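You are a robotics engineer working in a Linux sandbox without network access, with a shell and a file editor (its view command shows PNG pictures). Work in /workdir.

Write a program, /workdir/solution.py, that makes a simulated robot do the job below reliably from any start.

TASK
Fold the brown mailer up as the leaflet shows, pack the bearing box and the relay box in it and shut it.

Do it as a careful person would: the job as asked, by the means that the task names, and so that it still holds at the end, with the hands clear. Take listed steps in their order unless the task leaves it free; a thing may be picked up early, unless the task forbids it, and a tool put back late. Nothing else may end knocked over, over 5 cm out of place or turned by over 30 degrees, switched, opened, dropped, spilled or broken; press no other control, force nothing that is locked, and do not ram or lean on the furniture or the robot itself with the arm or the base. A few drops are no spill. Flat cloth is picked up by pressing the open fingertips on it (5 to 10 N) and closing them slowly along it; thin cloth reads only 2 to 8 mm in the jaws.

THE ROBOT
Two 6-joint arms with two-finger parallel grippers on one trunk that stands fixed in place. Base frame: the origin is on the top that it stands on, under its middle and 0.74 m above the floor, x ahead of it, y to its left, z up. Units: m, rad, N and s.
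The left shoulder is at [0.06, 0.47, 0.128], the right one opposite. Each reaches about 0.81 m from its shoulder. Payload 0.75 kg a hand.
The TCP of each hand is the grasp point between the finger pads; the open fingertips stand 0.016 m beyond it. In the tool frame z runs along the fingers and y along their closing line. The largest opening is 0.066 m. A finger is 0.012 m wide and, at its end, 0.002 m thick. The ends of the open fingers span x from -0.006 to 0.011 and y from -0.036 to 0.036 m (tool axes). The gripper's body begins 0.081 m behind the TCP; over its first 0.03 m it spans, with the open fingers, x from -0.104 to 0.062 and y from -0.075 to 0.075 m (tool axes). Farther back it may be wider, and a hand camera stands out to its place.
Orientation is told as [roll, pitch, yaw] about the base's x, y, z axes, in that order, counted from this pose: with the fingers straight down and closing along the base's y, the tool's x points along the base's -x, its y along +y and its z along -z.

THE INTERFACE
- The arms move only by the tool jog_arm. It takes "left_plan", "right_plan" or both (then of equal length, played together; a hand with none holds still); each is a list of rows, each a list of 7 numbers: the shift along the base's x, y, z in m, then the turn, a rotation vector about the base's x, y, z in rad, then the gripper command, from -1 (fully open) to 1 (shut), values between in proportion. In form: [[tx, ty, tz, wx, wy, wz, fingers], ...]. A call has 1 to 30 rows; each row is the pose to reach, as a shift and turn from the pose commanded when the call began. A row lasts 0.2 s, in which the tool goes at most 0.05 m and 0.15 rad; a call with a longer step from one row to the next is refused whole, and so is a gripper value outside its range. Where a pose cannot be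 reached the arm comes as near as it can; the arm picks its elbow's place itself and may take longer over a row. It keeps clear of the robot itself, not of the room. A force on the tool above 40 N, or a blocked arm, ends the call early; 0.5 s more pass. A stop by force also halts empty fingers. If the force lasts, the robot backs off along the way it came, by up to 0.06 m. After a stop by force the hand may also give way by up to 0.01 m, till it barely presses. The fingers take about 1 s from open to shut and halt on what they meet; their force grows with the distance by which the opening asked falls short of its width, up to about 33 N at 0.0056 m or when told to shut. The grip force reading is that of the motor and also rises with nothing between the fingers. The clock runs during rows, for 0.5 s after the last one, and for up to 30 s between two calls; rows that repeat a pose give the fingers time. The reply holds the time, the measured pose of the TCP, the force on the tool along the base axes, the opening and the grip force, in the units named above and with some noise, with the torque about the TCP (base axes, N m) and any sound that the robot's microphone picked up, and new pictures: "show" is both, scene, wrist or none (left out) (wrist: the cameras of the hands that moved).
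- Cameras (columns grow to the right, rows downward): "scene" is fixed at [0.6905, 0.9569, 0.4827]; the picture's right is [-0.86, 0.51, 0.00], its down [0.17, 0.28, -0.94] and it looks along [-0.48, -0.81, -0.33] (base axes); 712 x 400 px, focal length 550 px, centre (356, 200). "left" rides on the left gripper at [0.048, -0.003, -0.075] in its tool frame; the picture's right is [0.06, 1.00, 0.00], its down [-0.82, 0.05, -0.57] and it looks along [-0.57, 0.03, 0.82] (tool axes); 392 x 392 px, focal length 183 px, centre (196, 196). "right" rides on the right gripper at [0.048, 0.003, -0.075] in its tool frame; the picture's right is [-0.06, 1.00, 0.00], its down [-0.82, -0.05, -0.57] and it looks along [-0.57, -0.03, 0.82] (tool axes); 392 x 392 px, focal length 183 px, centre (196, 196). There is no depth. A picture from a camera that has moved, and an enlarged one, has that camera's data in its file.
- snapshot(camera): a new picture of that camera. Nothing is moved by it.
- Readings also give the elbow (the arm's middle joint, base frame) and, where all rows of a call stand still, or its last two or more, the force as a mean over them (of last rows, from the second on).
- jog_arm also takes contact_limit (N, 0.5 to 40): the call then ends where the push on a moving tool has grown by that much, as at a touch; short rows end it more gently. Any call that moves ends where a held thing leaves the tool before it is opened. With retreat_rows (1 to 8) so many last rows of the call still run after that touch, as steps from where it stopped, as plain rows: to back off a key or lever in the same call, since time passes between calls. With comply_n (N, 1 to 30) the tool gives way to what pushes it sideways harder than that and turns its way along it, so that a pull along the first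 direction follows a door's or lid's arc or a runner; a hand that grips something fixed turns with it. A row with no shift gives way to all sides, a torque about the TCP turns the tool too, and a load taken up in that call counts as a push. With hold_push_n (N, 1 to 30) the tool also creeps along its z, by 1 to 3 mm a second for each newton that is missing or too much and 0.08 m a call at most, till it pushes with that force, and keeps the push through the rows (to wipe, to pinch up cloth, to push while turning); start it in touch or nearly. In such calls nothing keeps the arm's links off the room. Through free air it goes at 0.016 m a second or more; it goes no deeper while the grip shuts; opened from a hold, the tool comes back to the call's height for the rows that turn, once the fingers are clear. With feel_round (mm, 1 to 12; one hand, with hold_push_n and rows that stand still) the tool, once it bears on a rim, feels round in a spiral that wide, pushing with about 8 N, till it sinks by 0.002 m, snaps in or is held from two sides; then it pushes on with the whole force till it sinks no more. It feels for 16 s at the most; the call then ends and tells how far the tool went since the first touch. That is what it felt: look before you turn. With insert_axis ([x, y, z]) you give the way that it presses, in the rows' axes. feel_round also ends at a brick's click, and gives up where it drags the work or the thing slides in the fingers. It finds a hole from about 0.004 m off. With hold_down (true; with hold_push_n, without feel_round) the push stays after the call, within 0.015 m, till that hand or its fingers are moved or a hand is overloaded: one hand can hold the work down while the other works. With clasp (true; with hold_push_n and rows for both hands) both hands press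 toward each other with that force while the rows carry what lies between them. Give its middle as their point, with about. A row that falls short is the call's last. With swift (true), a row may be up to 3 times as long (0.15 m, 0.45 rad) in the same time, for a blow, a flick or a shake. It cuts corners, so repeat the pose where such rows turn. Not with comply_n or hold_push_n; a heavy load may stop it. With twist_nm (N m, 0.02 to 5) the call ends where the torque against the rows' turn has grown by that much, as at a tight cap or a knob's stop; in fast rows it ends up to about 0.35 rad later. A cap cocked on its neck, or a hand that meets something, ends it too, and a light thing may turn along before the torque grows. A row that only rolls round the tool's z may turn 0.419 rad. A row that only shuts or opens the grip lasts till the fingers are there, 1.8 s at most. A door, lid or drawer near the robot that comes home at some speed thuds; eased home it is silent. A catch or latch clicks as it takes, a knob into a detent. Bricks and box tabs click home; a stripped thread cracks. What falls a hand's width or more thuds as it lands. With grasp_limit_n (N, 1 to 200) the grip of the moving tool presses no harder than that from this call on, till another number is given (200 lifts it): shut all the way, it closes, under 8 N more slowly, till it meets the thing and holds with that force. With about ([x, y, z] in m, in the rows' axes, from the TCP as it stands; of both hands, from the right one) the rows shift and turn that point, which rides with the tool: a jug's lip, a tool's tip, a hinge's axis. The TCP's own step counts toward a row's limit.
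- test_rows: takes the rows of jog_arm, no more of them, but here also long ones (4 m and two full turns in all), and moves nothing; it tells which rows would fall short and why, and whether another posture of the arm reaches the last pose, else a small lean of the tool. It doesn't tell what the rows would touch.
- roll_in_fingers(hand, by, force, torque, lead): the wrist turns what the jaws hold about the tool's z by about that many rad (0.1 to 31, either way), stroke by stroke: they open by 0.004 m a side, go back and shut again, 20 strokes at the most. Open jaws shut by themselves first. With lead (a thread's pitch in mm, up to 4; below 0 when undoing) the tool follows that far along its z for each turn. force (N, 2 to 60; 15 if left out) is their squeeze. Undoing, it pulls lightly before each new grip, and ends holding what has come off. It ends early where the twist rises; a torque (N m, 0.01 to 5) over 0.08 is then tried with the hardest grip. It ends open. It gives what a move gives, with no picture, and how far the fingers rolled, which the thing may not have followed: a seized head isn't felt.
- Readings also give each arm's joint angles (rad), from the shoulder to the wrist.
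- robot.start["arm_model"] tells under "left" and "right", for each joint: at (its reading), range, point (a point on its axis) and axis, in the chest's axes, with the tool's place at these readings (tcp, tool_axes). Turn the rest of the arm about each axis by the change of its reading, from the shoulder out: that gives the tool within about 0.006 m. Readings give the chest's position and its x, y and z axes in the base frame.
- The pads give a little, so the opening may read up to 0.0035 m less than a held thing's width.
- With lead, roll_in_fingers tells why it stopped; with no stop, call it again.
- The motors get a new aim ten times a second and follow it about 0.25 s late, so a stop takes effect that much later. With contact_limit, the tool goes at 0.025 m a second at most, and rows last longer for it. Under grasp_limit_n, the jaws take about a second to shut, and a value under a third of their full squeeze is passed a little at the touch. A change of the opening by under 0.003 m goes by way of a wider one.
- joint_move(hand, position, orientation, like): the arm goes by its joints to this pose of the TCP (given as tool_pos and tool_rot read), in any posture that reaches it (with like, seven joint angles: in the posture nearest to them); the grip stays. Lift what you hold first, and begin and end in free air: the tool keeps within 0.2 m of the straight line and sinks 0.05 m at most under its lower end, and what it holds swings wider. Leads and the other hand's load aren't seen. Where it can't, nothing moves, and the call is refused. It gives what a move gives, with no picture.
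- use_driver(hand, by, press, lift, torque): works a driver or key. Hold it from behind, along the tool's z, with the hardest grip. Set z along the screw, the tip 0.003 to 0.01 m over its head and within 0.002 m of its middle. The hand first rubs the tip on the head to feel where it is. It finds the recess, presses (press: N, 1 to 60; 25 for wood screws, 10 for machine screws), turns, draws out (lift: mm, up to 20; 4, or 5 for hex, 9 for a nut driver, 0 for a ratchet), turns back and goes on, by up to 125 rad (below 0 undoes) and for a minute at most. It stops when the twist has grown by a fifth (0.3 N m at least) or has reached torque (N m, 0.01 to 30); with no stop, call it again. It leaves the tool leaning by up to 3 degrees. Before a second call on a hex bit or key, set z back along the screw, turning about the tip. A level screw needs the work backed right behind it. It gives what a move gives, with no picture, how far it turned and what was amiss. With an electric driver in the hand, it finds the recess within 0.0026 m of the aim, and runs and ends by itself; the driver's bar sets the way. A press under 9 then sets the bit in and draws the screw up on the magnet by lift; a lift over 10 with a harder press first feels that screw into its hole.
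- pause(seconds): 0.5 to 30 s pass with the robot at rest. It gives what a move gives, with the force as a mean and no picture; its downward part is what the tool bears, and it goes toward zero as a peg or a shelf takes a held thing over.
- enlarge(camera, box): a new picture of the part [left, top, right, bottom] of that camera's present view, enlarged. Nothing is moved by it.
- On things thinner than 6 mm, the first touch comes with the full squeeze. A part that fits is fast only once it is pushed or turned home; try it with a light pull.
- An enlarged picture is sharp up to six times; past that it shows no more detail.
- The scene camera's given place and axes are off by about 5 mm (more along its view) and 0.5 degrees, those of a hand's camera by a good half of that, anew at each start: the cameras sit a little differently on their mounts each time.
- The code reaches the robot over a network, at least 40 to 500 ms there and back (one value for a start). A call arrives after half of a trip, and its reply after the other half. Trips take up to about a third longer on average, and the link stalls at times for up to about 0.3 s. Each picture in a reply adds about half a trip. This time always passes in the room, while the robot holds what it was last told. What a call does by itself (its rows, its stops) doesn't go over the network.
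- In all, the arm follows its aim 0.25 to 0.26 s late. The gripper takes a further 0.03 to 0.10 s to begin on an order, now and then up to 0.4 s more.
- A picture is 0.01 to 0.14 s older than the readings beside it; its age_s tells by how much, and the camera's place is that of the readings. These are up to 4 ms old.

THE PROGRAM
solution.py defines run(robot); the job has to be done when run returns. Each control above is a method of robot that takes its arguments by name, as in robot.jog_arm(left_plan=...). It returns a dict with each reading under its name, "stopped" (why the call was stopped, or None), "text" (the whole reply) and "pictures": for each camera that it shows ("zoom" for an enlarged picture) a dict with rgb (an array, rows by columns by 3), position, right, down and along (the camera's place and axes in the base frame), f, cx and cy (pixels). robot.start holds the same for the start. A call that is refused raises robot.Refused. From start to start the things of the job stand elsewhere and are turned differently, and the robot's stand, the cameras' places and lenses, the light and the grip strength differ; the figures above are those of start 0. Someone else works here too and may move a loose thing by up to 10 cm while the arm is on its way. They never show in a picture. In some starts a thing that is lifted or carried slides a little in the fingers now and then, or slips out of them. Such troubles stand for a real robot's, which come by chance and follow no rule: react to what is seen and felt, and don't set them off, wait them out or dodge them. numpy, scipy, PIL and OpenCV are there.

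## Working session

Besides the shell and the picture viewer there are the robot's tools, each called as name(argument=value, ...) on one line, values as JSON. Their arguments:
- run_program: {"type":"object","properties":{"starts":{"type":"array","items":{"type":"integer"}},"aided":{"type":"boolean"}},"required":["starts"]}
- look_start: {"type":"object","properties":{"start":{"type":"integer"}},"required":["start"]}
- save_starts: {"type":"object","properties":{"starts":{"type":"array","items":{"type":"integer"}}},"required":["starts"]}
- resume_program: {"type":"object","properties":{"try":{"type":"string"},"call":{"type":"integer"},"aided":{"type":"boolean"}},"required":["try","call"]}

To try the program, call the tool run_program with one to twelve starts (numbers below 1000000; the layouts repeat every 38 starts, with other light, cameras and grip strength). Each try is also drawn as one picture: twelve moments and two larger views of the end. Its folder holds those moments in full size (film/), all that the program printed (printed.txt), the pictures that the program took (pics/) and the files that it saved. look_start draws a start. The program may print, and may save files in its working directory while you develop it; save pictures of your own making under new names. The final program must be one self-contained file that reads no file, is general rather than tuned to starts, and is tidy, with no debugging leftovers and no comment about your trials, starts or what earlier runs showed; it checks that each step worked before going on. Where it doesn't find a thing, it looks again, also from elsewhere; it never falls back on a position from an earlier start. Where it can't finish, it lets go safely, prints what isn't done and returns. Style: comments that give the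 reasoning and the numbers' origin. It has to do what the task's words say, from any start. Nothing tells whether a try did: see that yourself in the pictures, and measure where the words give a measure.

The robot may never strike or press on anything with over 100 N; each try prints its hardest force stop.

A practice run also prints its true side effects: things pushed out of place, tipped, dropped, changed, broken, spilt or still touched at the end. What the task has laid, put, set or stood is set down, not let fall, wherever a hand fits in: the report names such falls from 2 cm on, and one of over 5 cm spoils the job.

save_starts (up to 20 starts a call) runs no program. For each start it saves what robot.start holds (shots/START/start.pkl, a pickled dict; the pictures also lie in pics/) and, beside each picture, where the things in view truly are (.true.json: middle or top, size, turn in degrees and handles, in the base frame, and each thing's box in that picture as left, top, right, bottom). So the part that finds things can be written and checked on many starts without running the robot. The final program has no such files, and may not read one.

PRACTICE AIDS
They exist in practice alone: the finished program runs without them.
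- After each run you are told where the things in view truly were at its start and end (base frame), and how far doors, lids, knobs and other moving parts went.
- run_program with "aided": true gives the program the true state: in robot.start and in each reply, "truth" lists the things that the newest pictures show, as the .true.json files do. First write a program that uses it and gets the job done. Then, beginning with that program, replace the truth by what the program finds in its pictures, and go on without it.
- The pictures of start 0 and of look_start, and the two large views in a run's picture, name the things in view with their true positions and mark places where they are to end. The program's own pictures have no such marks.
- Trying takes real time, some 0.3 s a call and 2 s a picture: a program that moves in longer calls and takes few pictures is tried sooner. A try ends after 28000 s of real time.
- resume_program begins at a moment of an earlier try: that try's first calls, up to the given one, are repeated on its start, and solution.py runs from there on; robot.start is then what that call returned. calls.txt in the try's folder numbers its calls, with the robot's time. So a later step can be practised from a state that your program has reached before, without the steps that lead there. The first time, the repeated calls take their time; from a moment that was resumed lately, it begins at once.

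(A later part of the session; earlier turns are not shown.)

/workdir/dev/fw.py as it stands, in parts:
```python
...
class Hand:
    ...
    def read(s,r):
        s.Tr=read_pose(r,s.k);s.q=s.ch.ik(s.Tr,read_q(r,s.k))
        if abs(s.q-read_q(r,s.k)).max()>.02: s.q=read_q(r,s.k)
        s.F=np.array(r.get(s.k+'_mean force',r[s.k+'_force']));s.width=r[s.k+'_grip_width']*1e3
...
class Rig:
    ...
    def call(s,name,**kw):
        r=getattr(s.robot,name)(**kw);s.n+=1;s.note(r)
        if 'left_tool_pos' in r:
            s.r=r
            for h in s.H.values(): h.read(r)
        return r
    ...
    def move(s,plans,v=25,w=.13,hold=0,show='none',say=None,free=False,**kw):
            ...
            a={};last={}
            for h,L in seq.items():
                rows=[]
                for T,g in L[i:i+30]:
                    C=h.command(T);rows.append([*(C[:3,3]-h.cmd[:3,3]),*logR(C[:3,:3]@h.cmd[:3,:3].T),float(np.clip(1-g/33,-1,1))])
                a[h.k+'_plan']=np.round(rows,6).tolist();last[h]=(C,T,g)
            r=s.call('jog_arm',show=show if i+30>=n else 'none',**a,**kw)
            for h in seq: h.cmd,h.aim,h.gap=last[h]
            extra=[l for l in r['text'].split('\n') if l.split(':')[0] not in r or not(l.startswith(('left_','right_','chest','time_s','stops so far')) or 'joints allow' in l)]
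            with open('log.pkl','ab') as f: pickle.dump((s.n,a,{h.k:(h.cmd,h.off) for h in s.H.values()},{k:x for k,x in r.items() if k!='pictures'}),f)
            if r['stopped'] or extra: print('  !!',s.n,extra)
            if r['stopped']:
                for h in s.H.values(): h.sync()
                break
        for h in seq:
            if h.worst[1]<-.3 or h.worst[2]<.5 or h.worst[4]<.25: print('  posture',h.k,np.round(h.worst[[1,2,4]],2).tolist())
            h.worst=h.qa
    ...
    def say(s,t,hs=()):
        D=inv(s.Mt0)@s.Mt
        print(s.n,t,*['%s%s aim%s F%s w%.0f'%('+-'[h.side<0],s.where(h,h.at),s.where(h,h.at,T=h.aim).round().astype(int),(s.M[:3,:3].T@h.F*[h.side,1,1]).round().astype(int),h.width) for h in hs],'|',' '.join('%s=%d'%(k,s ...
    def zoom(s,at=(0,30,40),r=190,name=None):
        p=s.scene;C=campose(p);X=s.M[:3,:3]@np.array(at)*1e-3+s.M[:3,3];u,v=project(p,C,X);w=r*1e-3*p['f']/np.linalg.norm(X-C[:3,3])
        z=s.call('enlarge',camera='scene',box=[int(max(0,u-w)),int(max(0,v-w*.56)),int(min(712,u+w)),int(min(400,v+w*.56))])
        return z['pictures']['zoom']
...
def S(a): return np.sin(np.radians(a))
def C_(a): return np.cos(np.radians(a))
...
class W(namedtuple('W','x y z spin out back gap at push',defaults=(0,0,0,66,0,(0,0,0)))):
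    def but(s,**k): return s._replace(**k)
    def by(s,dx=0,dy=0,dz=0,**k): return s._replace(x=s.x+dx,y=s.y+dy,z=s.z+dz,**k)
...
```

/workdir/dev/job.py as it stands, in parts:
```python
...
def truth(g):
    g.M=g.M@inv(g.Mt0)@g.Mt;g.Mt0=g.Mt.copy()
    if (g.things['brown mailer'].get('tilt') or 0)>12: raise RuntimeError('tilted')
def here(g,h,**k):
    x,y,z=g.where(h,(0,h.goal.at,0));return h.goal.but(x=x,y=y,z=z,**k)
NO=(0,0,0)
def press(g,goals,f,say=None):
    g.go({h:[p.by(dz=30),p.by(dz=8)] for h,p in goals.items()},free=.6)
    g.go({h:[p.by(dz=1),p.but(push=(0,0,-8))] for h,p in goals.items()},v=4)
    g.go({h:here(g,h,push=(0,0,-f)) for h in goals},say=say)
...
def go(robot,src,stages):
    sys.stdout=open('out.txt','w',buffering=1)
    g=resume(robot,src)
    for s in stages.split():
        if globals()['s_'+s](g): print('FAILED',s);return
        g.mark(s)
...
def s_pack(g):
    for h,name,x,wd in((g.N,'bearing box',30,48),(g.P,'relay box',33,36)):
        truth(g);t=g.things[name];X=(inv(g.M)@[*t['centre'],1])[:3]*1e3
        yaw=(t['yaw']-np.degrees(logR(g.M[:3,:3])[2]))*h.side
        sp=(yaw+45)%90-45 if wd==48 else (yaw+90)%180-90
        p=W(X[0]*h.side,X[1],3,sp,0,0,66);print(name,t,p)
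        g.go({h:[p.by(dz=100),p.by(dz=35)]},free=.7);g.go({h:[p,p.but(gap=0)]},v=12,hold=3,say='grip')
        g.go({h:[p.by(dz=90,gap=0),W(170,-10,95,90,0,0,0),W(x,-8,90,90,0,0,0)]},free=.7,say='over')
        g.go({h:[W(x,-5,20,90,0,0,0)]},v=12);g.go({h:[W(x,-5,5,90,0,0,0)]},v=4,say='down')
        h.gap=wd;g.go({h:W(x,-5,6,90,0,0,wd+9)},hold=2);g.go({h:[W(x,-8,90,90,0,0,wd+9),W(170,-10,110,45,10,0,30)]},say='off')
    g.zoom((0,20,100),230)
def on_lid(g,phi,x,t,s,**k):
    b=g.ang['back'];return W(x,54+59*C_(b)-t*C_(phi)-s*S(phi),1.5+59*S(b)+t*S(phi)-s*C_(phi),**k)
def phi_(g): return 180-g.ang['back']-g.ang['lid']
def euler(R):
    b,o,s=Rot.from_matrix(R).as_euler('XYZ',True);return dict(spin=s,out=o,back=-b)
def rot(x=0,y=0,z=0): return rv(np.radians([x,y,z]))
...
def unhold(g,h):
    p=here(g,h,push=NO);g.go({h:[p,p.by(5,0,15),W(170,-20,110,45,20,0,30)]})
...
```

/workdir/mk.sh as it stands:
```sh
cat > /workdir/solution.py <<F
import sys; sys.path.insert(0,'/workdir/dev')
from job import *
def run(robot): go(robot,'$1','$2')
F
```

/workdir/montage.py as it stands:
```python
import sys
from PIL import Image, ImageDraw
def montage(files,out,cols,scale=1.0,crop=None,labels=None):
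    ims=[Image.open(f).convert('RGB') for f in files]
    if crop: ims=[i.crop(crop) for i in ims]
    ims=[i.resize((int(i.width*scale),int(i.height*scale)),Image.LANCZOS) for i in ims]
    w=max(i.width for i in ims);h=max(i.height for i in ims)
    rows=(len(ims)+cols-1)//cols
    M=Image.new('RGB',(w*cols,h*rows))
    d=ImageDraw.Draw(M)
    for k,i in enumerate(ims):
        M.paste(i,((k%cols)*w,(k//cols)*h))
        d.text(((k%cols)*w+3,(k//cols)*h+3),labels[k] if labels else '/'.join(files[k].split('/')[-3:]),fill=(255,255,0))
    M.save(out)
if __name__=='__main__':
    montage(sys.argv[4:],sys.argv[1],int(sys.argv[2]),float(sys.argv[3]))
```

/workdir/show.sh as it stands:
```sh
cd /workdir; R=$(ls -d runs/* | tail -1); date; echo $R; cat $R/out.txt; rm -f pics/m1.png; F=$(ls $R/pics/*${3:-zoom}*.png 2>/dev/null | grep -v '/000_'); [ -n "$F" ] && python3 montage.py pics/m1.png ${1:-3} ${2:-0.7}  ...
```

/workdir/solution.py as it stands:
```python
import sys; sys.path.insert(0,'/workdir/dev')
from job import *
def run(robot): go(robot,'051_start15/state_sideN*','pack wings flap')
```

```bash
cd /workdir && sh show.sh 2 .8
```

```text
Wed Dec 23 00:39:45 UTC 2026
runs/052_start15
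bearing box {'name': 'bearing box', 'centre': [0.032, -0.188, 0.008], 'size': [0.048, 0.048, 0.016], 'yaw': 94.0, 'tilt': 0, 'foot_top_z': [0.0, 0.016]} W(x=np.float64(156.98723093996222), y=np.float64(236.58953653805096), z=3, spin=np.float64(10.193403814145483), out=0, back=0, gap=66, at=0, push=(0, 0, 0))
186 grip -[157.2 236.7   2.2] aim[157 237   3] F[1 1 7] w47 |  | M [-10  24] -16 t0
187 over -[29.  -7.4 92.5] aim[30 -8 90] F[14 10 -4] w47 |  | M [-10  24] -16 t0
189 down -[29.2 -7.2  9.4] aim[30 -5  5] F[-7 -5  9] w47 |  | M [-14   2] -17 t0
191 off -[168.7 -11.3 108.6] aim[170 -10 110] F[-8 -9 -1] w30 |  | M [-14   2] -17 t0
relay box {'name': 'relay box', 'centre': [0.049, 0.185, 0.009], 'size': [0.062, 0.036, 0.017], 'yaw': -166.0, 'tilt': 0, 'foot_top_z': [0.0, 0.017]} W(x=np.float64(168.0069408345766), y=np.float64(184.1246950952274), z=3, spin=np.float64(-73.19340381414554), out=0, back=0, gap=66, at=0, push=(0, 0, 0))
193 grip +[171.1 184.5   0.5] aim[168 184   3] F[-2  0 12] w35 |  | M [0 0] 0 t0
  !! 194 ['heard: thud, thud, thud, thud']
195 over +[35.5 -6.4 89.2] aim[33 -8 90] F[14  5 -2] w35 |  | M [-228  -85] 47 t132
197 down +[31.2 -5.5  6.2] aim[33 -5  5] F[-1  0  4] w35 |  | M [-228  -85] 47 t132
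199 off +[167.1 -11.5 108.3] aim[170 -10 110] F[-9 -8  1] w30 |  | M [-228  -85] 47 t132
MARK pack 201 429.7
```

```bash
cd /workdir && python3 - <<'E'
s=open('dev/job.py').read()
s=s.replace("g.go({h:[p.by(dz=100),p.by(dz=35)]},free=.7)","g.go({h:[W(240,-10,110,90,0,0,66),W(250,170,110,90,0,0,66),W(250,p.y,100,p.spin,0,0,66),p.by(dz=35)]},free=.7)")
s=s.replace("[p.by(dz=90,gap=0),W(170,-10,95,90,0,0,0)","[p.by(dz=30,gap=0),W(250,p.y,60,p.spin,0,0,0),W(250,170,60,90,0,0,0),W(240,-10,95,90,0,0,0)")
open('dev/job.py','w').write(s)
E
```

```text
(no output)
```

resume_program(try="051_start15", call=184, aided=true)

```text
start 15: the program ran to its end; ended at 523 s after 52 calls; force stops 0; side effects: none; picture: runs/053_start15/film.png
truly, at the start (base frame, m): brown mailer middle [0.168, -0.023, 0.002], turned 90.0 degrees; bearing box middle [0.031, -0.185, 0.008], turned 96.0 degrees; brown mailer inside top [0.164, -0.023, 0.003], turned 90.0 degrees; relay box middle [0.049, 0.185, 0.009], turned -166.0 degrees; brown mailer right front ear middle [0.25, 0.09, 0.002], turned to -0.0 degrees (shut 90.0, open 0.0); brown mailer front wall middle [0.251, -0.023, 0.002], turned to 0.0 degrees (shut 90.0, open 0.0); brown mailer left front ear middle [0.249, -0.137, 0.002], turned to -0.0 degrees (shut 90.0, open 0.0); brown mailer right outer wall middle [0.168, 0.1, 0.002], turned to -0.0 degrees (shut 90.0, open 0.0); brown mailer right wall top middle [0.168, 0.133, 0.002], turned to 0.0 degrees (shut 90.0, open 0.0); brown mailer left inner wall middle [0.167, -0.211, 0.002], turned to 0.0 degrees (shut 90.0, open 0.0); brown mailer right inner wall middle [0.168, 0.165, 0.002], turned to 0.0 degrees (shut 90.0, open 0.0); brown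 mailer left wall top middle [0.167, -0.179, 0.002], turned to 0.0 degrees (shut 90.0, open 0.0); brown mailer left outer wall middle [0.167, -0.146, 0.002], turned to -0.0 degrees (shut 90.0, open 0.0); brown mailer right back ear middle [0.086, 0.091, 0.002], turned to 0.0 degrees (shut 90.0, open 0.0); brown mailer back wall middle [0.084, -0.023, 0.002], turned to -0.0 degrees (shut 90.0, open 0.0); brown mailer left back ear middle [0.085, -0.137, 0.002], turned to 0.0 degrees (shut 90.0, open 0.0)
truly, at the end (base frame, m): brown mailer middle [0.218, 0.021, 0.002], turned 110.0 degrees; brown mailer inside top [0.215, 0.019, 0.003], turned 110.0 degrees; relay box middle [0.21, 0.049, 0.012], turned -160.0 degrees; brown mailer left wall top middle [0.249, -0.064, 0.061], turned to 82.0 degrees (shut 90.0, open 0.0); brown mailer left lid wing middle [0.191, -0.09, 0.116], turned to 53.5 degrees (shut 90.0, open 0.0); brown mailer left outer wall middle [0.25, -0.068, 0.031], turned to 89.5 degrees (shut 90.0, open 0.0); brown mailer left front ear middle [0.278, -0.054, 0.03], turned to 89.5 degrees (shut 90.0, open 0.0); brown mailer left inner wall middle [0.247, -0.061, 0.033], turned to 97.2 degrees (shut 90.0, open 0.0); brown mailer left back ear middle [0.217, -0.076, 0.032], turned to 89.4 degrees (shut 90.0, open 0.0); brown mailer right lid wing middle [0.127, 0.089, 0.116], turned to 53.7 degrees (shut 90.0, open 0.0); brown mailer tuck flap middle [0.141, -0.007, 0.179], turned to 57.0 degrees (shut 90.0, open 0.0); brown mailer right wall top middle [0.188, 0.106, 0.061], turned to 87.3 degrees (shut 90.0, open 0.0); brown mailer front wall middle [0.27, 0.039, 0.031], turned to 88.1 degrees (shut 90.0, open 0.0); brown mailer lid middle [0.144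, -0.006, 0.109], turned to -14.0 degrees (shut 90.0, open 0.0); brown mailer back wall middle [0.164, 0.001, 0.031], turned to 83.4 degrees (shut 90.0, open 0.0); brown mailer right back ear middle [0.157, 0.094, 0.032], turned to 89.6 degrees (shut 90.0, open 0.0)
truly, parts that move: brown mailer right front ear turns from 90 (shut) to 0 (open) degrees: -0 at the start, -0 to 89.5 on the way, 89.5 at the end; brown mailer front wall turns from 90 (shut) to 0 (open) degrees: 0 at the start, 0 to 88.2 on the way, 88.1 at the end; brown mailer left front ear turns from 90 (shut) to 0 (open) degrees: -0 at the start, -0 to 90.3 on the way, 89.5 at the end; brown mailer right outer wall turns from 90 (shut) to 0 (open) degrees: -0 at the start, -0 to 89.5 on the way, 89.5 at the end; brown mailer right wall top turns from 90 (shut) to 0 (open) degrees: 0 at the start, 0 to 87.4 on the way, 87.3 at the end; brown mailer left inner wall turns from 90 (shut) to 0 (open) degrees: 0 at the start, 0 to 97.3 on the way, 97.2 at the end; brown mailer right inner wall turns from 90 (shut) to 0 (open) degrees: 0 at the start, 0 to 92 on the way, 92 at the end; brown mailer left wall top turns from 90 (shut) to 0 (open) degrees: 0 at the start, 0 to 82 on the way, 82 at the end
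```

```bash
cd /workdir && sh show.sh 2 .8 | cut -c1-220
```

```text
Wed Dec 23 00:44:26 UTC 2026
runs/053_start15
bearing box {'name': 'bearing box', 'centre': [0.032, -0.188, 0.008], 'size': [0.048, 0.048, 0.016], 'yaw': 94.0, 'tilt': 0, 'foot_top_z': [0.0, 0.016]} W(x=np.float64(156.98723093996222), y=np.float64(236.58953653805096
  !! 185 ['the right upper arm leant on something, up to 31 N', 'stopped in row 15 (right hand): the arm was blocked (upper arm on something outside); the commanded pose is now the measured one']
  posture right [-0.47, 1.63, 0.89]
  !! 186 ['the right upper arm leant on something, up to 10 N']
  posture right [-0.38, 2.29, 0.76]
186 grip -[142.8 226.5  16.6] aim[157 237   3] F[ 7 -1 23] w0 |  | M [0 0] 0 t0
  !! 187 ['the right upper arm leant on something, up to 17 N']
  posture right [-0.4, 1.2, 0.76]
188 over -[26.2 -6.9 96. ] aim[30 -8 90] F[13  8 -3] w0 |  | M [0 0] 0 t0
190 down -[27.1 -6.5  7.8] aim[30 -5  5] F[-3 -1  4] w0 |  | M [0 0] 0 t0
192 off -[169.3 -13.8 108.8] aim[170 -10 110] F[ -9 -11   0] w30 |  | M [0 0] 0 t0
relay box {'name': 'relay box', 'centre': [0.049, 0.185, 0.009], 'size': [0.062, 0.036, 0.017], 'yaw': -166.0, 'tilt': 0, 'foot_top_z': [0.0, 0.017]} W(x=np.float64(200.4580878831996), y=np.float64(128.65046089160975), z
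  posture left [-0.35, 2.12, 0.94]
194 grip +[200.8 127.1   1.5] aim[200 129   3] F[-1  1  4] w35 |  | M [0 0] 0 t0
  posture left [-0.31, 1.5, 0.81]
195 over +[ 33.8 -10.   92.3] aim[33 -8 90] F[14  2 -3] w35 |  | M [0 0] 0 t0
197 down +[31.3 -4.   6.4] aim[33 -5  5] F[-3 -1  6] w35 |  | M [0 0] 0 t0
199 off +[166.5  -8.6 107.3] aim[170 -10 110] F[-11  -2   2] w30 |  | M [0 0] 0 t0
MARK pack 201 437.8
205 hold -[ 90.1 -20.3  62.5] aim[ 91 -20  63] F[ 8  7 17] w0 | outer-=90 | M [0 0] 0 t0
  posture left [-0.5, 2.15, 0.89]
  posture left [-0.32, 2.25, 0.74]
207 wing grip +[114.7  84.5 122.8] aim[114  84 126] F[2 0 3] w2 | wing+=0 | M [0 0] 0 t0
209 spun +[ 77.5  55.8 137.4] aim[ 77  54 137] F[13  2 -4] w2 | wing+=99 | M [1 0] 0 t1
  posture left [-0.4, 1.53, 0.86]
211 wing +[191.9 -20.8 149.3] aim[190 -20 150] F[-9 -3  4] w30 | wing+=53 | M [0 1] 0 t0
  posture left [-0.4, 2.23, 0.72]
216 hold +[ 94.7 -19.8  63.7] aim[ 92 -20  64] F[ 3  0 15] w0 |  | M [0 0] 0 t3
  !! 217 ['the right upper arm leant on something, up to 42 N', 'hardest press of base, trunk or arm so far: 41 N', 'stopped in row 10 (right hand): the arm was blocked (upper arm on something outside); the commanded pos
  posture right [-0.44, 1.89, 0.52]
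  !! 218 ['the right upper arm leant on something, up to 7 N', 'hardest press of base, trunk or arm so far: 41 N']
  posture right [-0.41, 2.31, 0.38]
218 wing grip -[113.4  82.7 126. ] aim[114  83 126] F[7 3 0] w2 |  | M [1 0] -1 t0
  !! 219 ['hardest press of base, trunk or arm so far: 41 N']
  !! 220 ['hardest press of base, trunk or arm so far: 41 N']
220 spun -[ 77.8  52.2 140.7] aim[ 77  54 137] F[10  7 -3] w2 | wing-=96 | M [0 3] 3 t1
  !! 222 ['hardest press of base, trunk or arm so far: 41 N']
222 wing -[191.2 -20.7 150.2] aim[190 -20 150] F[0 1 2] w32 | wing-=53 | M [2 5] 2 t0
  !! 223 ['hardest press of base, trunk or arm so far: 41 N']
MARK wings 224 493.2
  !! 225 ['hardest press of base, trunk or arm so far: 41 N']
  !! 226 ['hardest press of base, trunk or arm so far: 41 N']
  !! 227 ['hardest press of base, trunk or arm so far: 41 N']
  !! 228 ['hardest press of base, trunk or arm so far: 41 N']
228 hold -[ 95.1 -17.9  61.4] aim[ 93 -18  62] F[ -6 -10   9] w0 |  | M [0 0] 0 t2
  !! 229 ['hardest press of base, trunk or arm so far: 41 N']
  posture left [-0.35, 1.47, 0.83]
  !! 230 ['hardest press of base, trunk or arm so far: 41 N']
230 flap grip +[ 34.9 106.3 191.6] aim[ 35 107 193] F[-12   6   2] w2 |  | M [-1  1] 0 t2
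  !! 231 ['hardest press of base, trunk or arm so far: 41 N']
  !! 232 ['hardest press of base, trunk or arm so far: 41 N']
232 turned +[ 36.5  89.5 160. ] aim[ 35  87 155] F[ 0 -1  7] w2 | flap=104 lid=-21 | M [-3  5] 1 t0
  !! 234 ['hardest press of base, trunk or arm so far: 41 N']
  posture left [-0.4, 1.71, 0.97]
234 flap +[166.2  48.5 220.6] aim[165  49 221] F[-9 -2  3] w24 | flap=57 lid=-14 | M [-2  6] 2 t0
  !! 235 ['hardest press of base, trunk or arm so far: 41 N']
MARK flap 236 522.9
```

```bash
cd /workdir && sed -i "s/'stops so far'/'stops so far','hardest'/g; s/if l.split(':')\[0\] not in r or not/if (l.split(':')[0] not in r and 'hardest' not in l) or not/g" dev/fw.py && cat >> dev/job.py <<'E'
def s_clasp(g):
    hs=(g.P,g.N);truth(g);p0=phi_(g)
    def at(phi,d=0,f=0,fz=0): return on_lid(g,phi,88.4+d,74,17,gap=26,push=(-f,0,-fz),**euler(rot(x=90-phi)@rot(z=-3)@rot(y=38)))
    g.go({h:[W(165,20,140,0,15,0,26),at(p0,45).but(out=25)] for h in hs},free=.7,say='beside')
    g.go({h:[at(p0,22),at(p0,0,2),at(p0,0,7)] for h in hs},v=5,hold=2,say='clasp');g.zoom((0,20,100),230)
    for a in(90,70,50,30):
        g.go({h:[at(p,0,7,1.5) for p in np.linspace(p0,a,5)[1:]] for h in hs},v=8,say='close');p0=a
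    g.zoom((0,20,70),200);g.call('pause',seconds=10)
    g.go({h:[at(30,0,0),at(30,25),W(170,-20,110,45,15,0,30)] for h in hs},say='off');g.call('pause',seconds=3);g.say('rest');g.zoom((0,20,70),200)
def s_tuck(g):
    h,o=g.P,g.N;truth(g)
    p=W(91,-20,63,45,25,0,0);g.go({o:[p.by(40,0,40)]});press(g,{o:p},12,'hold');truth(g);p0=phi_(g);f0=g.ang['flap']
    def at(phi,f,n=0,r=35,F=0):
        return on_lid(g,phi,30,105+r*C_(f)+(3+n)*S(f),r*S(f)-(3+n)*C_(f),gap=34,at=17,spin=0,out=10,back=-52,push=(0,F*S(f-phi),-F*C_(f-phi)))
    g.go({h:[at(p0,f0,40).by(100),at(p0,f0,15)]},free=.7)
    for f in(f0,75,95,112): g.go({h:at(np.interp(f,[f0,112],[p0,36]),f,F=3.5*(f-f0)/(112-f0))},v=4,hold=1,say='fold')
    g.zoom((0,20,70),200)
    for p in(30,24,19): g.go({h:at(p,112-(36-p)*.5,F=3)},v=4,hold=1,say='in')
    g.zoom((0,20,70),200)
    g.go({h:[at(19,100,10),at(19,100,25).by(dz=15),W(20,-70,140,0,10,-20,0),W(20,-35,125,0,10,0,0)]},say='off')
    g.go({h:[W(20,-38,64,0,10,0,0),W(20,-38,62,0,10,0,0,0,(0,0,-6))]},v=5,hold=2,say='shut');g.call('pause',seconds=10)
    g.go({h:[W(20,-38,90,0,10,0,0),W(170,-20,110,45,15,0,30)]},say='off');unhold(g,o);g.call('pause',seconds=10);g.say('rest');g.zoom((0,20,70),200)
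E
sh mk.sh '053_start15/state_flap*' 'clasp tuck'
```

```text
(no output)
```

resume_program(try="053_start15", call=236, aided=true)

```text
start 15: the program crashed; ended at 554 s after 13 calls; force stops 0; side effects: spares mailer on the floor; spare relay on the floor; picture: runs/054_start15/film.png
truly, at the start (base frame, m): brown mailer middle [0.168, -0.023, 0.002], turned 90.0 degrees; bearing box middle [0.031, -0.185, 0.008], turned 96.0 degrees; brown mailer inside top [0.164, -0.023, 0.003], turned 90.0 degrees; relay box middle [0.049, 0.185, 0.009], turned -166.0 degrees; brown mailer right front ear middle [0.25, 0.09, 0.002], turned to -0.0 degrees (shut 90.0, open 0.0); brown mailer front wall middle [0.251, -0.023, 0.002], turned to 0.0 degrees (shut 90.0, open 0.0); brown mailer left front ear middle [0.249, -0.137, 0.002], turned to -0.0 degrees (shut 90.0, open 0.0); brown mailer right outer wall middle [0.168, 0.1, 0.002], turned to -0.0 degrees (shut 90.0, open 0.0); brown mailer right wall top middle [0.168, 0.133, 0.002], turned to 0.0 degrees (shut 90.0, open 0.0); brown mailer left inner wall middle [0.167, -0.211, 0.002], turned to 0.0 degrees (shut 90.0, open 0.0); brown mailer right inner wall middle [0.168, 0.165, 0.002], turned to 0.0 degrees (shut 90.0, open 0.0); brown mailer left wall top middle [0.167, -0.179, 0.002], turned to 0.0 degrees (shut 90.0, open 0.0); brown mailer left outer wall middle [0.167, -0.146, 0.002], turned to -0.0 degrees (shut 90.0, open 0.0); brown mailer right back ear middle [0.086, 0.091, 0.002], turned to 0.0 degrees (shut 90.0, open 0.0); brown mailer back wall middle [0.084, -0.023, 0.002], turned to -0.0 degrees (shut 90.0, open 0.0); brown mailer left back ear middle [0.085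, -0.137, 0.002], turned to 0.0 degrees (shut 90.0, open 0.0)
truly, at the end (base frame, m): brown mailer middle [0.078, -0.078, -0.685], turned 157.0 degrees; bearing box middle [0.017, -0.183, 0.008], turned 98.0 degrees; relay box middle [0.527, 0.127, -0.731], turned 31.0 degrees
truly, parts that move: brown mailer right front ear turns from 90 (shut) to 0 (open) degrees: -0 at the start, -0 to 89.5 on the way, 89.4 at the end; brown mailer front wall turns from 90 (shut) to 0 (open) degrees: 0 at the start, 0 to 88.2 on the way, 88.1 at the end; brown mailer left front ear turns from 90 (shut) to 0 (open) degrees: -0 at the start, -0 to 90.3 on the way, 89.5 at the end; brown mailer right outer wall turns from 90 (shut) to 0 (open) degrees: -0 at the start, -0 to 89.5 on the way, 89.5 at the end; brown mailer right wall top turns from 90 (shut) to 0 (open) degrees: 0 at the start, 0 to 87.4 on the way, 87.3 at the end; brown mailer left inner wall turns from 90 (shut) to 0 (open) degrees: 0 at the start, 0 to 97.3 on the way, 97.2 at the end; brown mailer right inner wall turns from 90 (shut) to 0 (open) degrees: 0 at the start, 0 to 92 on the way, 92 at the end; brown mailer left wall top turns from 90 (shut) to 0 (open) degrees: 0 at the start, 0 to 82 on the way, 82 at the end
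Traceback (most recent call last):
  File "solution.py", line 3, in run
    def run(robot): go(robot,'053_start15/state_flap*','clasp tuck')
                    ~~^^^^^^^^^^^^^^^^^^^^^^^^^^^^^^^^^^^^^^^^^^^^^^
  File "/workdir/dev/job.py", line 59, in go
    if globals()['s_'+s](g): print('FAILED',s);return
       ~~~~~~~~~~~~~~~~~^^^
  File "/workdir/dev/job.py", line 320, in s_tuck
    h,o=g.P,g.N;truth(g)
                ~~~~~^^^
  File "/workdir/dev/job.py", line 5, in truth
    if (g.things['brown mailer'].get('tilt') or 0)>12: raise RuntimeError('tilted')
                                                       ^^^^^^^^^^^^^^^^^^^^^^^^^^^^
RuntimeError: tilted
```

```bash
cd /workdir && sh show.sh 3 .7 | cut -c1-220
```

```text
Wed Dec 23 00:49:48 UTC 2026
runs/054_start15
  posture left [-0.4, 2.1, 0.98]
237 beside +[133.7  70.1 134. ] aim[133  71 135] F[ 8 -5 -3] w26 -[132.4  70.7 135.3] aim[133  71 135] F[-8 -8  1] w26 |  | M [0 0] 0 t0
238 clasp +[ 86.4  73.6 136.1] aim[ 88  71 135] F[18 -2  0] w26 -[ 87.7  69.9 136.3] aim[ 88  71 135] F[16  7 -2] w26 | lid=-10 wing+=55 | M [  0 -29] 1 t0
240 close +[ 85.   45.2 144.1] aim[ 88  44 134] F[1 3 7] w26 -[ 82.9  47.1 139.2] aim[ 88  44 134] F[12  8  2] w26 | lid=5 | M [ -2 -37] 0 t0
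241 close +[ 83.5  14.3 127. ] aim[ 88  19 124] F[0 1 6] w26 -[ 76.7  27.1 128.7] aim[ 88  19 124] F[ 9 10  2] w25 | lid=15 wing+=64 | M [ -1 -61] 1 t0
242 close +[ 84.   -4.1 108.1] aim[ 88   0 106] F[-2  0  4] w26 -[ 74.2   4.7 114.8] aim[ 88   0 106] F[5 8 4] w26 | wing+=55 | M [  8 -94] 3 t9
  !! 243 ['heard: thud, thud, thud']
243 close +[ 81.8 -15.6  85.5] aim[ 88 -12  82] F[4 3 5] w26 -[71.  -0.5 86.3] aim[ 88 -12  82] F[ 6 11  2] w26 |  | M [ -55 -136] -10 t91
246 off +[170.6 -20.  110.1] aim[170 -20 110] F[ 8  0 -3] w30 -[170.9 -21.1 109.3] aim[170 -20 110] F[ -6 -10  -2] w30 |  | M [-45 165] 47 t84
247 rest |  | M [-45 165] 47 t84
MARK clasp 249 554.2
```

View /workdir/pics/m1.png

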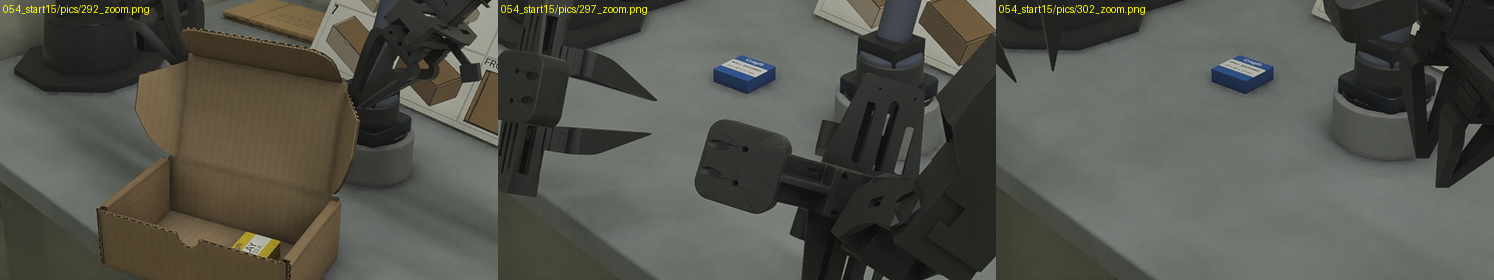

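```bash
cd /workdir && cat >> dev/job.py <<'E'
def hold_wall(g,h,y=-20):
    p=W(90,y,63,45,20,0,0);g.go({h:[p.by(30,0,40)]});press(g,{h:p},12,'hold')
def unhold(g,h):
    p=here(g,h,push=NO);g.go({h:[p,p.by(5,0,15),W(155,-25,110,45,15,0,30)]})
def s_overwing(g):
    h,o=g.N,g.P;truth(g);hold_wall(g,o);truth(g);p0=phi_(g)
    def at(x,gap=44,s=-5,out=45): return on_lid(g,p0,x,66,s,gap=gap,at=-gap/2,**euler(rot(x=90-p0)@rot(y=out)))
    g.go({h:[W(160,20,130,0,10,0,44),at(135,out=22)]},free=.7,say='beside')
    g.go({h:[at(110,out=35),at(85)]},v=5,say='in');g.go({h:[at(52,out=60)]},v=5,say='in');g.zoom((0,20,100),230)
    g.go({h:at(52,0,1.5,60)},hold=10,say='pinch');g.zoom((0,20,100),230)
    g.go({h:[at(52,out=60),at(85),at(135,out=22),W(155,-25,110,45,15,0,30)]},say='off');unhold(g,o)
def s_clasp(g):
    h,o=g.P,g.N;truth(g);hold_wall(g,o);truth(g);p0=phi_(g)
    def at(phi,x=81,out=42,f=0,s=-3): return on_lid(g,phi,x,68,s,gap=40,at=-20,push=(0,-f*S(phi),-f*C_(phi)),**euler(rot(x=90-phi)@rot(z=6)@rot(y=out)))
    g.go({h:[W(160,20,130,0,10,0,40),at(p0,132,22,s=-6)]},free=.7,say='beside')
    g.go({h:[at(p0,105,35,s=-6),at(p0,s=-6)]},v=5,hold=2,say='in');g.zoom((0,20,100),230)
    for a in(85,70,55,38):
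        g.go({h:[at(p,f=1.5) for p in np.linspace(p0,a,4)[1:]]},v=8,say='close');p0=a
    g.zoom((0,20,70),200);g.call('pause',seconds=10)
    g.go({h:[at(40,s=-6),at(40,115,s=-8),W(155,-25,130,10,15,-20,30)]},say='off');g.call('pause',seconds=3);g.say('rest');g.zoom((0,20,70),200)
def s_tuck(g):
    h,o=g.P,g.N;truth(g);p0=phi_(g);f0=g.ang['flap']
    def at(phi,f,n=0,r=35,F=0):
        return on_lid(g,phi,30,105+r*C_(f)+(3+n)*S(f),r*S(f)-(3+n)*C_(f),gap=34,at=17,spin=0,out=10,back=-52,push=(0,F*S(f-phi),-F*C_(f-phi)))
    g.go({h:[at(p0,f0,40).by(100),at(p0,f0,15)]},free=.7)
    for f in(f0,75,95,112): g.go({h:at(np.interp(f,[f0,112],[p0,36]),f,F=3.5*(f-f0)/(112-f0))},v=4,hold=1,say='fold')
    g.zoom((0,20,70),200)
    for p in(30,24,19): g.go({h:at(p,112-(36-p)*.5,F=3)},v=4,hold=1,say='in')
    g.zoom((0,20,70),200)
    g.go({h:[at(19,100,10),at(19,100,25).by(dz=15),W(20,-70,140,0,10,-20,0),W(20,-35,125,0,10,0,0)]},say='off')
    g.go({h:[W(20,-38,64,0,10,0,0),W(20,-38,62,0,10,0,0,0,(0,0,-6))]},v=5,hold=2,say='shut');g.call('pause',seconds=10)
    g.go({h:[W(20,-38,90,0,10,0,0),W(155,-20,110,45,15,0,30)]},say='off');unhold(g,o);g.call('pause',seconds=10);g.say('rest');g.zoom((0,20,70),200)
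E
sh mk.sh '053_start15/state_flap*' 'overwing clasp tuck'
```

```text
(no output)
```

resume_program(try="053_start15", call=236, aided=true)

```text
start 15: the program ran to its end; ended at 632 s after 48 calls; force stops 0; side effects: none; picture: runs/055_start15/film.png
truly, at the start (base frame, m): brown mailer middle [0.168, -0.023, 0.002], turned 90.0 degrees; bearing box middle [0.031, -0.185, 0.008], turned 96.0 degrees; brown mailer inside top [0.164, -0.023, 0.003], turned 90.0 degrees; relay box middle [0.049, 0.185, 0.009], turned -166.0 degrees; brown mailer right front ear middle [0.25, 0.09, 0.002], turned to -0.0 degrees (shut 90.0, open 0.0); brown mailer front wall middle [0.251, -0.023, 0.002], turned to 0.0 degrees (shut 90.0, open 0.0); brown mailer left front ear middle [0.249, -0.137, 0.002], turned to -0.0 degrees (shut 90.0, open 0.0); brown mailer right outer wall middle [0.168, 0.1, 0.002], turned to -0.0 degrees (shut 90.0, open 0.0); brown mailer right wall top middle [0.168, 0.133, 0.002], turned to 0.0 degrees (shut 90.0, open 0.0); brown mailer left inner wall middle [0.167, -0.211, 0.002], turned to 0.0 degrees (shut 90.0, open 0.0); brown mailer right inner wall middle [0.168, 0.165, 0.002], turned to 0.0 degrees (shut 90.0, open 0.0); brown mailer left wall top middle [0.167, -0.179, 0.002], turned to 0.0 degrees (shut 90.0, open 0.0); brown mailer left outer wall middle [0.167, -0.146, 0.002], turned to -0.0 degrees (shut 90.0, open 0.0); brown mailer right back ear middle [0.086, 0.091, 0.002], turned to 0.0 degrees (shut 90.0, open 0.0); brown mailer back wall middle [0.084, -0.023, 0.002], turned to -0.0 degrees (shut 90.0, open 0.0); brown mailer left back ear middle [0.085, -0.137, 0.002], turned to 0.0 degrees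 (shut 90.0, open 0.0)
truly, at the end (base frame, m): brown mailer middle [0.255, 0.027, 0.002], turned 89.0 degrees; bearing box middle [0.017, -0.183, 0.008], turned 98.0 degrees; brown mailer inside top [0.251, 0.027, 0.003], turned 89.0 degrees; relay box middle [0.257, 0.058, 0.012], turned 179.0 degrees; brown mailer right lid wing middle [0.208, 0.123, 0.114], turned to 51.2 degrees (shut 90.0, open 0.0); brown mailer right wall top middle [0.256, 0.117, 0.061], turned to 87.2 degrees (shut 90.0, open 0.0); brown mailer left wall top middle [0.254, -0.063, 0.061], turned to 82.3 degrees (shut 90.0, open 0.0); brown mailer right outer wall middle [0.256, 0.121, 0.031], turned to 89.5 degrees (shut 90.0, open 0.0); brown mailer right inner wall middle [0.256, 0.114, 0.032], turned to 92.1 degrees (shut 90.0, open 0.0); brown mailer left lid wing middle [0.211, -0.052, 0.114], turned to 95.7 degrees (shut 90.0, open 0.0); brown mailer right front ear middle [0.287, 0.117, 0.03], turned to 89.4 degrees (shut 90.0, open 0.0); brown mailer left outer wall middle [0.254, -0.066, 0.031], turned to 89.5 degrees (shut 90.0, open 0.0); brown mailer left inner wall middle [0.254, -0.059, 0.032], turned to 97.0 degrees (shut 90.0, open 0.0); brown mailer left back ear middle [0.22, -0.063, 0.032], turned to 89.4 degrees (shut 90.0, open 0.0); brown mailer lid middle [0.191, 0.028, 0.113], turned to 2.5 degrees (shut 90.0, open 0.0); brown mailer tuck flap middle [0.209, 0.028, 0.179], turned to 60.9 degrees (shut 90.0, open 0.0)
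truly, parts that move: brown mailer right front ear turns from 90 (shut) to 0 (open) degrees: -0 at the start, -0 to 89.5 on the way, 89.4 at the end; brown mailer front wall turns from 90 (shut) to 0 (open) degrees: 0 at the start, 0 to 88.1 on the way, 88.1 at the end; brown mailer left front ear turns from 90 (shut) to 0 (open) degrees: -0 at the start, -0 to 90.4 on the way, 90.1 at the end; brown mailer right outer wall turns from 90 (shut) to 0 (open) degrees: -0 at the start, -0 to 89.9 on the way, 89.5 at the end; brown mailer right wall top turns from 90 (shut) to 0 (open) degrees: 0 at the start, 0 to 87.3 on the way, 87.2 at the end; brown mailer left inner wall turns from 90 (shut) to 0 (open) degrees: 0 at the start, 0 to 97.2 on the way, 97 at the end; brown mailer right inner wall turns from 90 (shut) to 0 (open) degrees: 0 at the start, 0 to 92.1 on the way, 92.1 at the end; brown mailer left wall top turns from 90 (shut) to 0 (open) degrees: 0 at the start, 0 to 82.3 on the way, 82.3 at the end
```

```bash
cd /workdir && sh show.sh 3 .7 | cut -c1-220
```

```text
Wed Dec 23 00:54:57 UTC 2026
runs/055_start15
  posture left [-0.4, 2.1, 0.78]
240 hold +[ 91.8 -20.6  64.1] aim[ 89 -21  64] F[ 5  1 12] w0 |  | M [0 0] 0 t2
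241 beside -[133.9  88.4 121.2] aim[135  88 120] F[-8 -7  2] w44 |  | M [0 0] 0 t1
242 in -[ 87.2  86.6 118.4] aim[ 85  88 120] F[-1 -1  5] w44 | lid=-12 wing-=85 | M [0 0] 0 t2
243 in -[ 54.7  87.1 119.2] aim[ 52  88 120] F[1 0 5] w44 | wing-=125 | M [0 0] -1 t2
245 pinch -[ 53.9  81.1 122.1] aim[ 52  82 122] F[ -7 -10   0] w6 | lid=-14 wing-=172 | M [0 0] -1 t2
247 off -[155.9 -24.4 111. ] aim[155 -25 110] F[ 7 10 -3] w30 | wing-=96 | M [0 0] -1 t1
MARK overwing 249 546.7
253 hold -[ 90.4 -19.7  62.8] aim[ 90 -20  63] F[-6 -7 16] w0 |  | M [0 0] 0 t0
254 beside +[130.9  91.2 122. ] aim[132  90 122] F[ 7 -4 -1] w40 |  | M [0 0] 0 t0
255 in +[ 82.1  89.8 120.3] aim[ 81  90 122] F[1 2 5] w40 | lid=-12 wing+=87 | M [0 0] 0 t2
257 close +[ 82.7  57.3 126.4] aim[ 81  58 128] F[-8  4  1] w41 | lid=3 wing+=89 | M [ 2 -5] -3 t3
258 close +[ 84.3  43.3 123.1] aim[ 81  40 125] F[6 4 8] w41 | lid=7 | M [ -1 -12] -6 t2
259 close +[ 85.3  31.5 115.7] aim[ 81  24 118] F[ 6  4 10] w41 | lid=12 wing+=87 | M [ -6 -17] -8 t0
260 close +[ 84.7  21.1 105.8] aim[ 81   9 104] F[15 10  9] w42 |  | M [ -8 -23] -11 t0
263 off +[155.7 -25.3 129.1] aim[155 -25 130] F[-1  0 -7] w29 | back=87 lid=2 wing+=55 | M [ -8 -27] -13 t0
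264 rest |  | M [ -8 -27] -13 t0
MARK clasp 266 581.3
268 fold +[ 29.1  32.2 190.7] aim[ 30  32 188] F[-2 -1 10] w33 | back=85 flap=67 lid=0 | M [0 1] 1 t0
269 fold +[ 26.2  16.1 177.3] aim[ 30  -9 162] F[20 18 15] w29 | back=84 flap=83 | M [ 1 -8] -5 t0
270 fold +[ 25.3 -24.6 123.6] aim[ 30 -31 122] F[10  9  3] w34 | flap=107 lid=11 | M [ 1 -9] -5 t0
271 fold +[ 27.1 -25.6  88.5] aim[ 30 -36  89] F[-2 -3  4] w34 | flap=91 lid=0 | M [ 1 -9] -5 t0
273 in +[ 24.9 -28.4  80. ] aim[ 30 -40  79] F[11  8  1] w34 |  | M [ 1 -9] -5 t0
274 in +[ 24.6 -32.2  69.9] aim[ 30 -44  69] F[8 6 3] w34 |  | M [ 1 -9] -5 t0
275 in +[ 22.9 -33.6  63. ] aim[ 30 -45  60] F[1 1 4] w34 |  | M [ 1 -9] -5 t0
277 off +[ 17.4 -32.8 121.5] aim[ 20 -35 125] F[-16  -7   1] w0 |  | M [ 1 -9] -5 t0
278 shut +[  4.5 -44.9  93.6] aim[ 20 -38  62] F[-1 -1 32] w0 |  | M [ 1 -9] -5 t0
280 off +[153.4 -21.1 106.7] aim[155 -20 110] F[-9 -6  1] w30 | wing+=51 | M [ 1 -9] -5 t0
282 rest | lid=2 | M [  4 -10] -7 t0
MARK tuck 284 632.4
```

View /workdir/pics/m1.png

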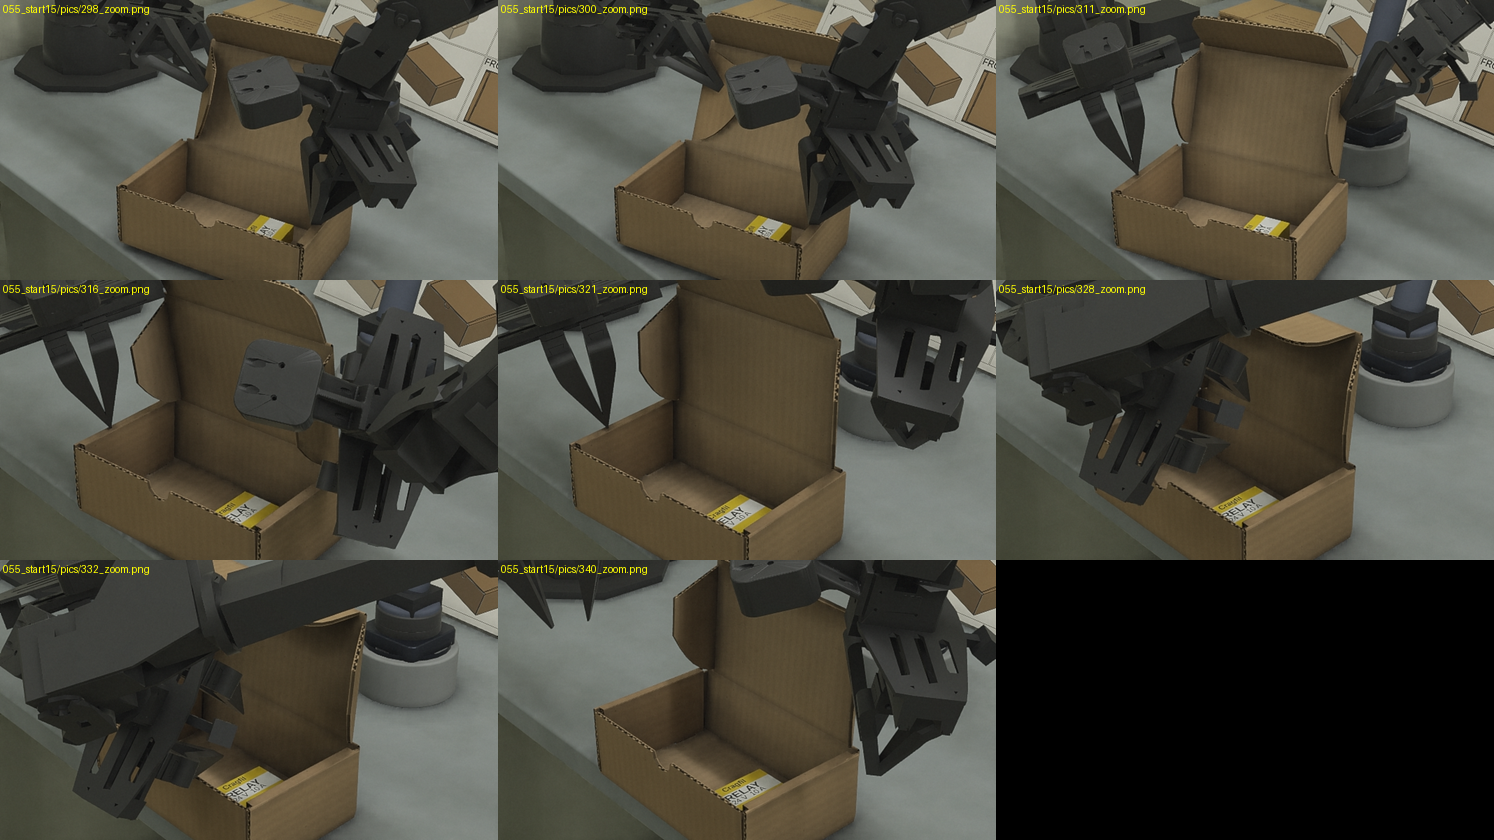

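```bash
cd /workdir && cat >> dev/job.py <<'E'
def hold_wall(g,h,y=-8):
    p=W(90,y,63,45,20,0,0);g.go({h:[p.by(30,0,40)]});press(g,{h:p},12);g.go({h:here(g,h,push=(-4,0,-18))},say='hold')
def s_overwingP(g):
    h,o=g.P,g.N;truth(g);hold_wall(g,o);truth(g);p0=phi_(g)
    def at(x,gap=44,s=-5,out=45): return on_lid(g,p0,x,66,s,gap=gap,at=-gap/2,**euler(rot(x=90-p0)@rot(y=out)))
    g.go({h:[W(160,20,130,0,10,0,44),at(135,out=22)]},free=.7,say='beside')
    g.go({h:[at(110,out=35),at(85),at(52,out=60)]},v=5,say='in')
    g.go({h:at(52,0,1.5,60)},hold=2,say='pinch')
    g.go({h:[at(52,out=60),at(85),at(135,out=22),W(140,90,200,0,10,0,0)]},say='off')
def s_preclose(g):
    h=g.P;truth(g);p0=phi_(g)
    def at(phi,s=-4,f=0,t=93): return on_lid(g,phi,25,t,s,gap=0,spin=0,out=15,back=np.interp(phi,[40,100],[0,12]),push=(0,-f*S(phi),-f*C_(phi)))
    g.go({h:[at(p0,-25).by(110,0,50),at(p0,-25).by(0,0,40),at(p0,-22)]},free=.7,say='behind')
    for a in(85,70,50,30,15):
        g.go({h:[at(p,f=1.5) for p in np.linspace(p0,a,4)[1:]]},v=8,say='close');p0=a
    g.zoom((0,20,70),200);g.call('pause',seconds=10)
    g.go({h:[at(30),at(50),at(55,-20)]},v=10,say='off');g.call('pause',seconds=2);g.say('rest');g.zoom((0,20,70),200)
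def s_tuck(g):
    h,o=g.P,g.N;truth(g);p0=phi_(g);f0=g.ang['flap']
    def at(phi,f,n=0,F=0,r=34,t=93):
        dt,ds=105-t+r*C_(f)+2*S(f),r*S(f)-2*C_(f)+2;gap=np.hypot(dt,ds)
        return on_lid(g,phi,25,t,-2-n,gap=gap,at=-gap/2,spin=0,out=12,back=phi-np.degrees(np.arctan2(ds,dt)),push=(0,F,0))
    g.go({h:[at(p0,f0,15)]},free=.7)
    g.go({h:at(p0,f0)},v=4,say='on')
    for f in(75,95,112): g.go({h:at(np.interp(f,[f0,112],[p0,36]),f)},v=4,w=.08,hold=1,say='fold')
    g.zoom((0,20,70),200)
    for p in(30,25,21): g.go({h:at(p,112-(36-p)*.5)},v=4,hold=1,say='in')
    g.zoom((0,20,70),200)
    g.go({h:[at(20,80),at(15,50),at(5,20),at(0,10)]},v=4,say='down');g.go({h:h.goal.but(push=(0,0,-5))},say='shut');g.call('pause',seconds=10)
    g.go({h:[at(0,10,30),W(155,-20,110,45,15,0,30)]},say='off');unhold(g,o);g.call('pause',seconds=10);g.say('rest');g.zoom((0,20,70),200)
E
sh mk.sh '055_start15/state_overwing*' 'overwingP preclose tuck'
```

```text
(no output)
```

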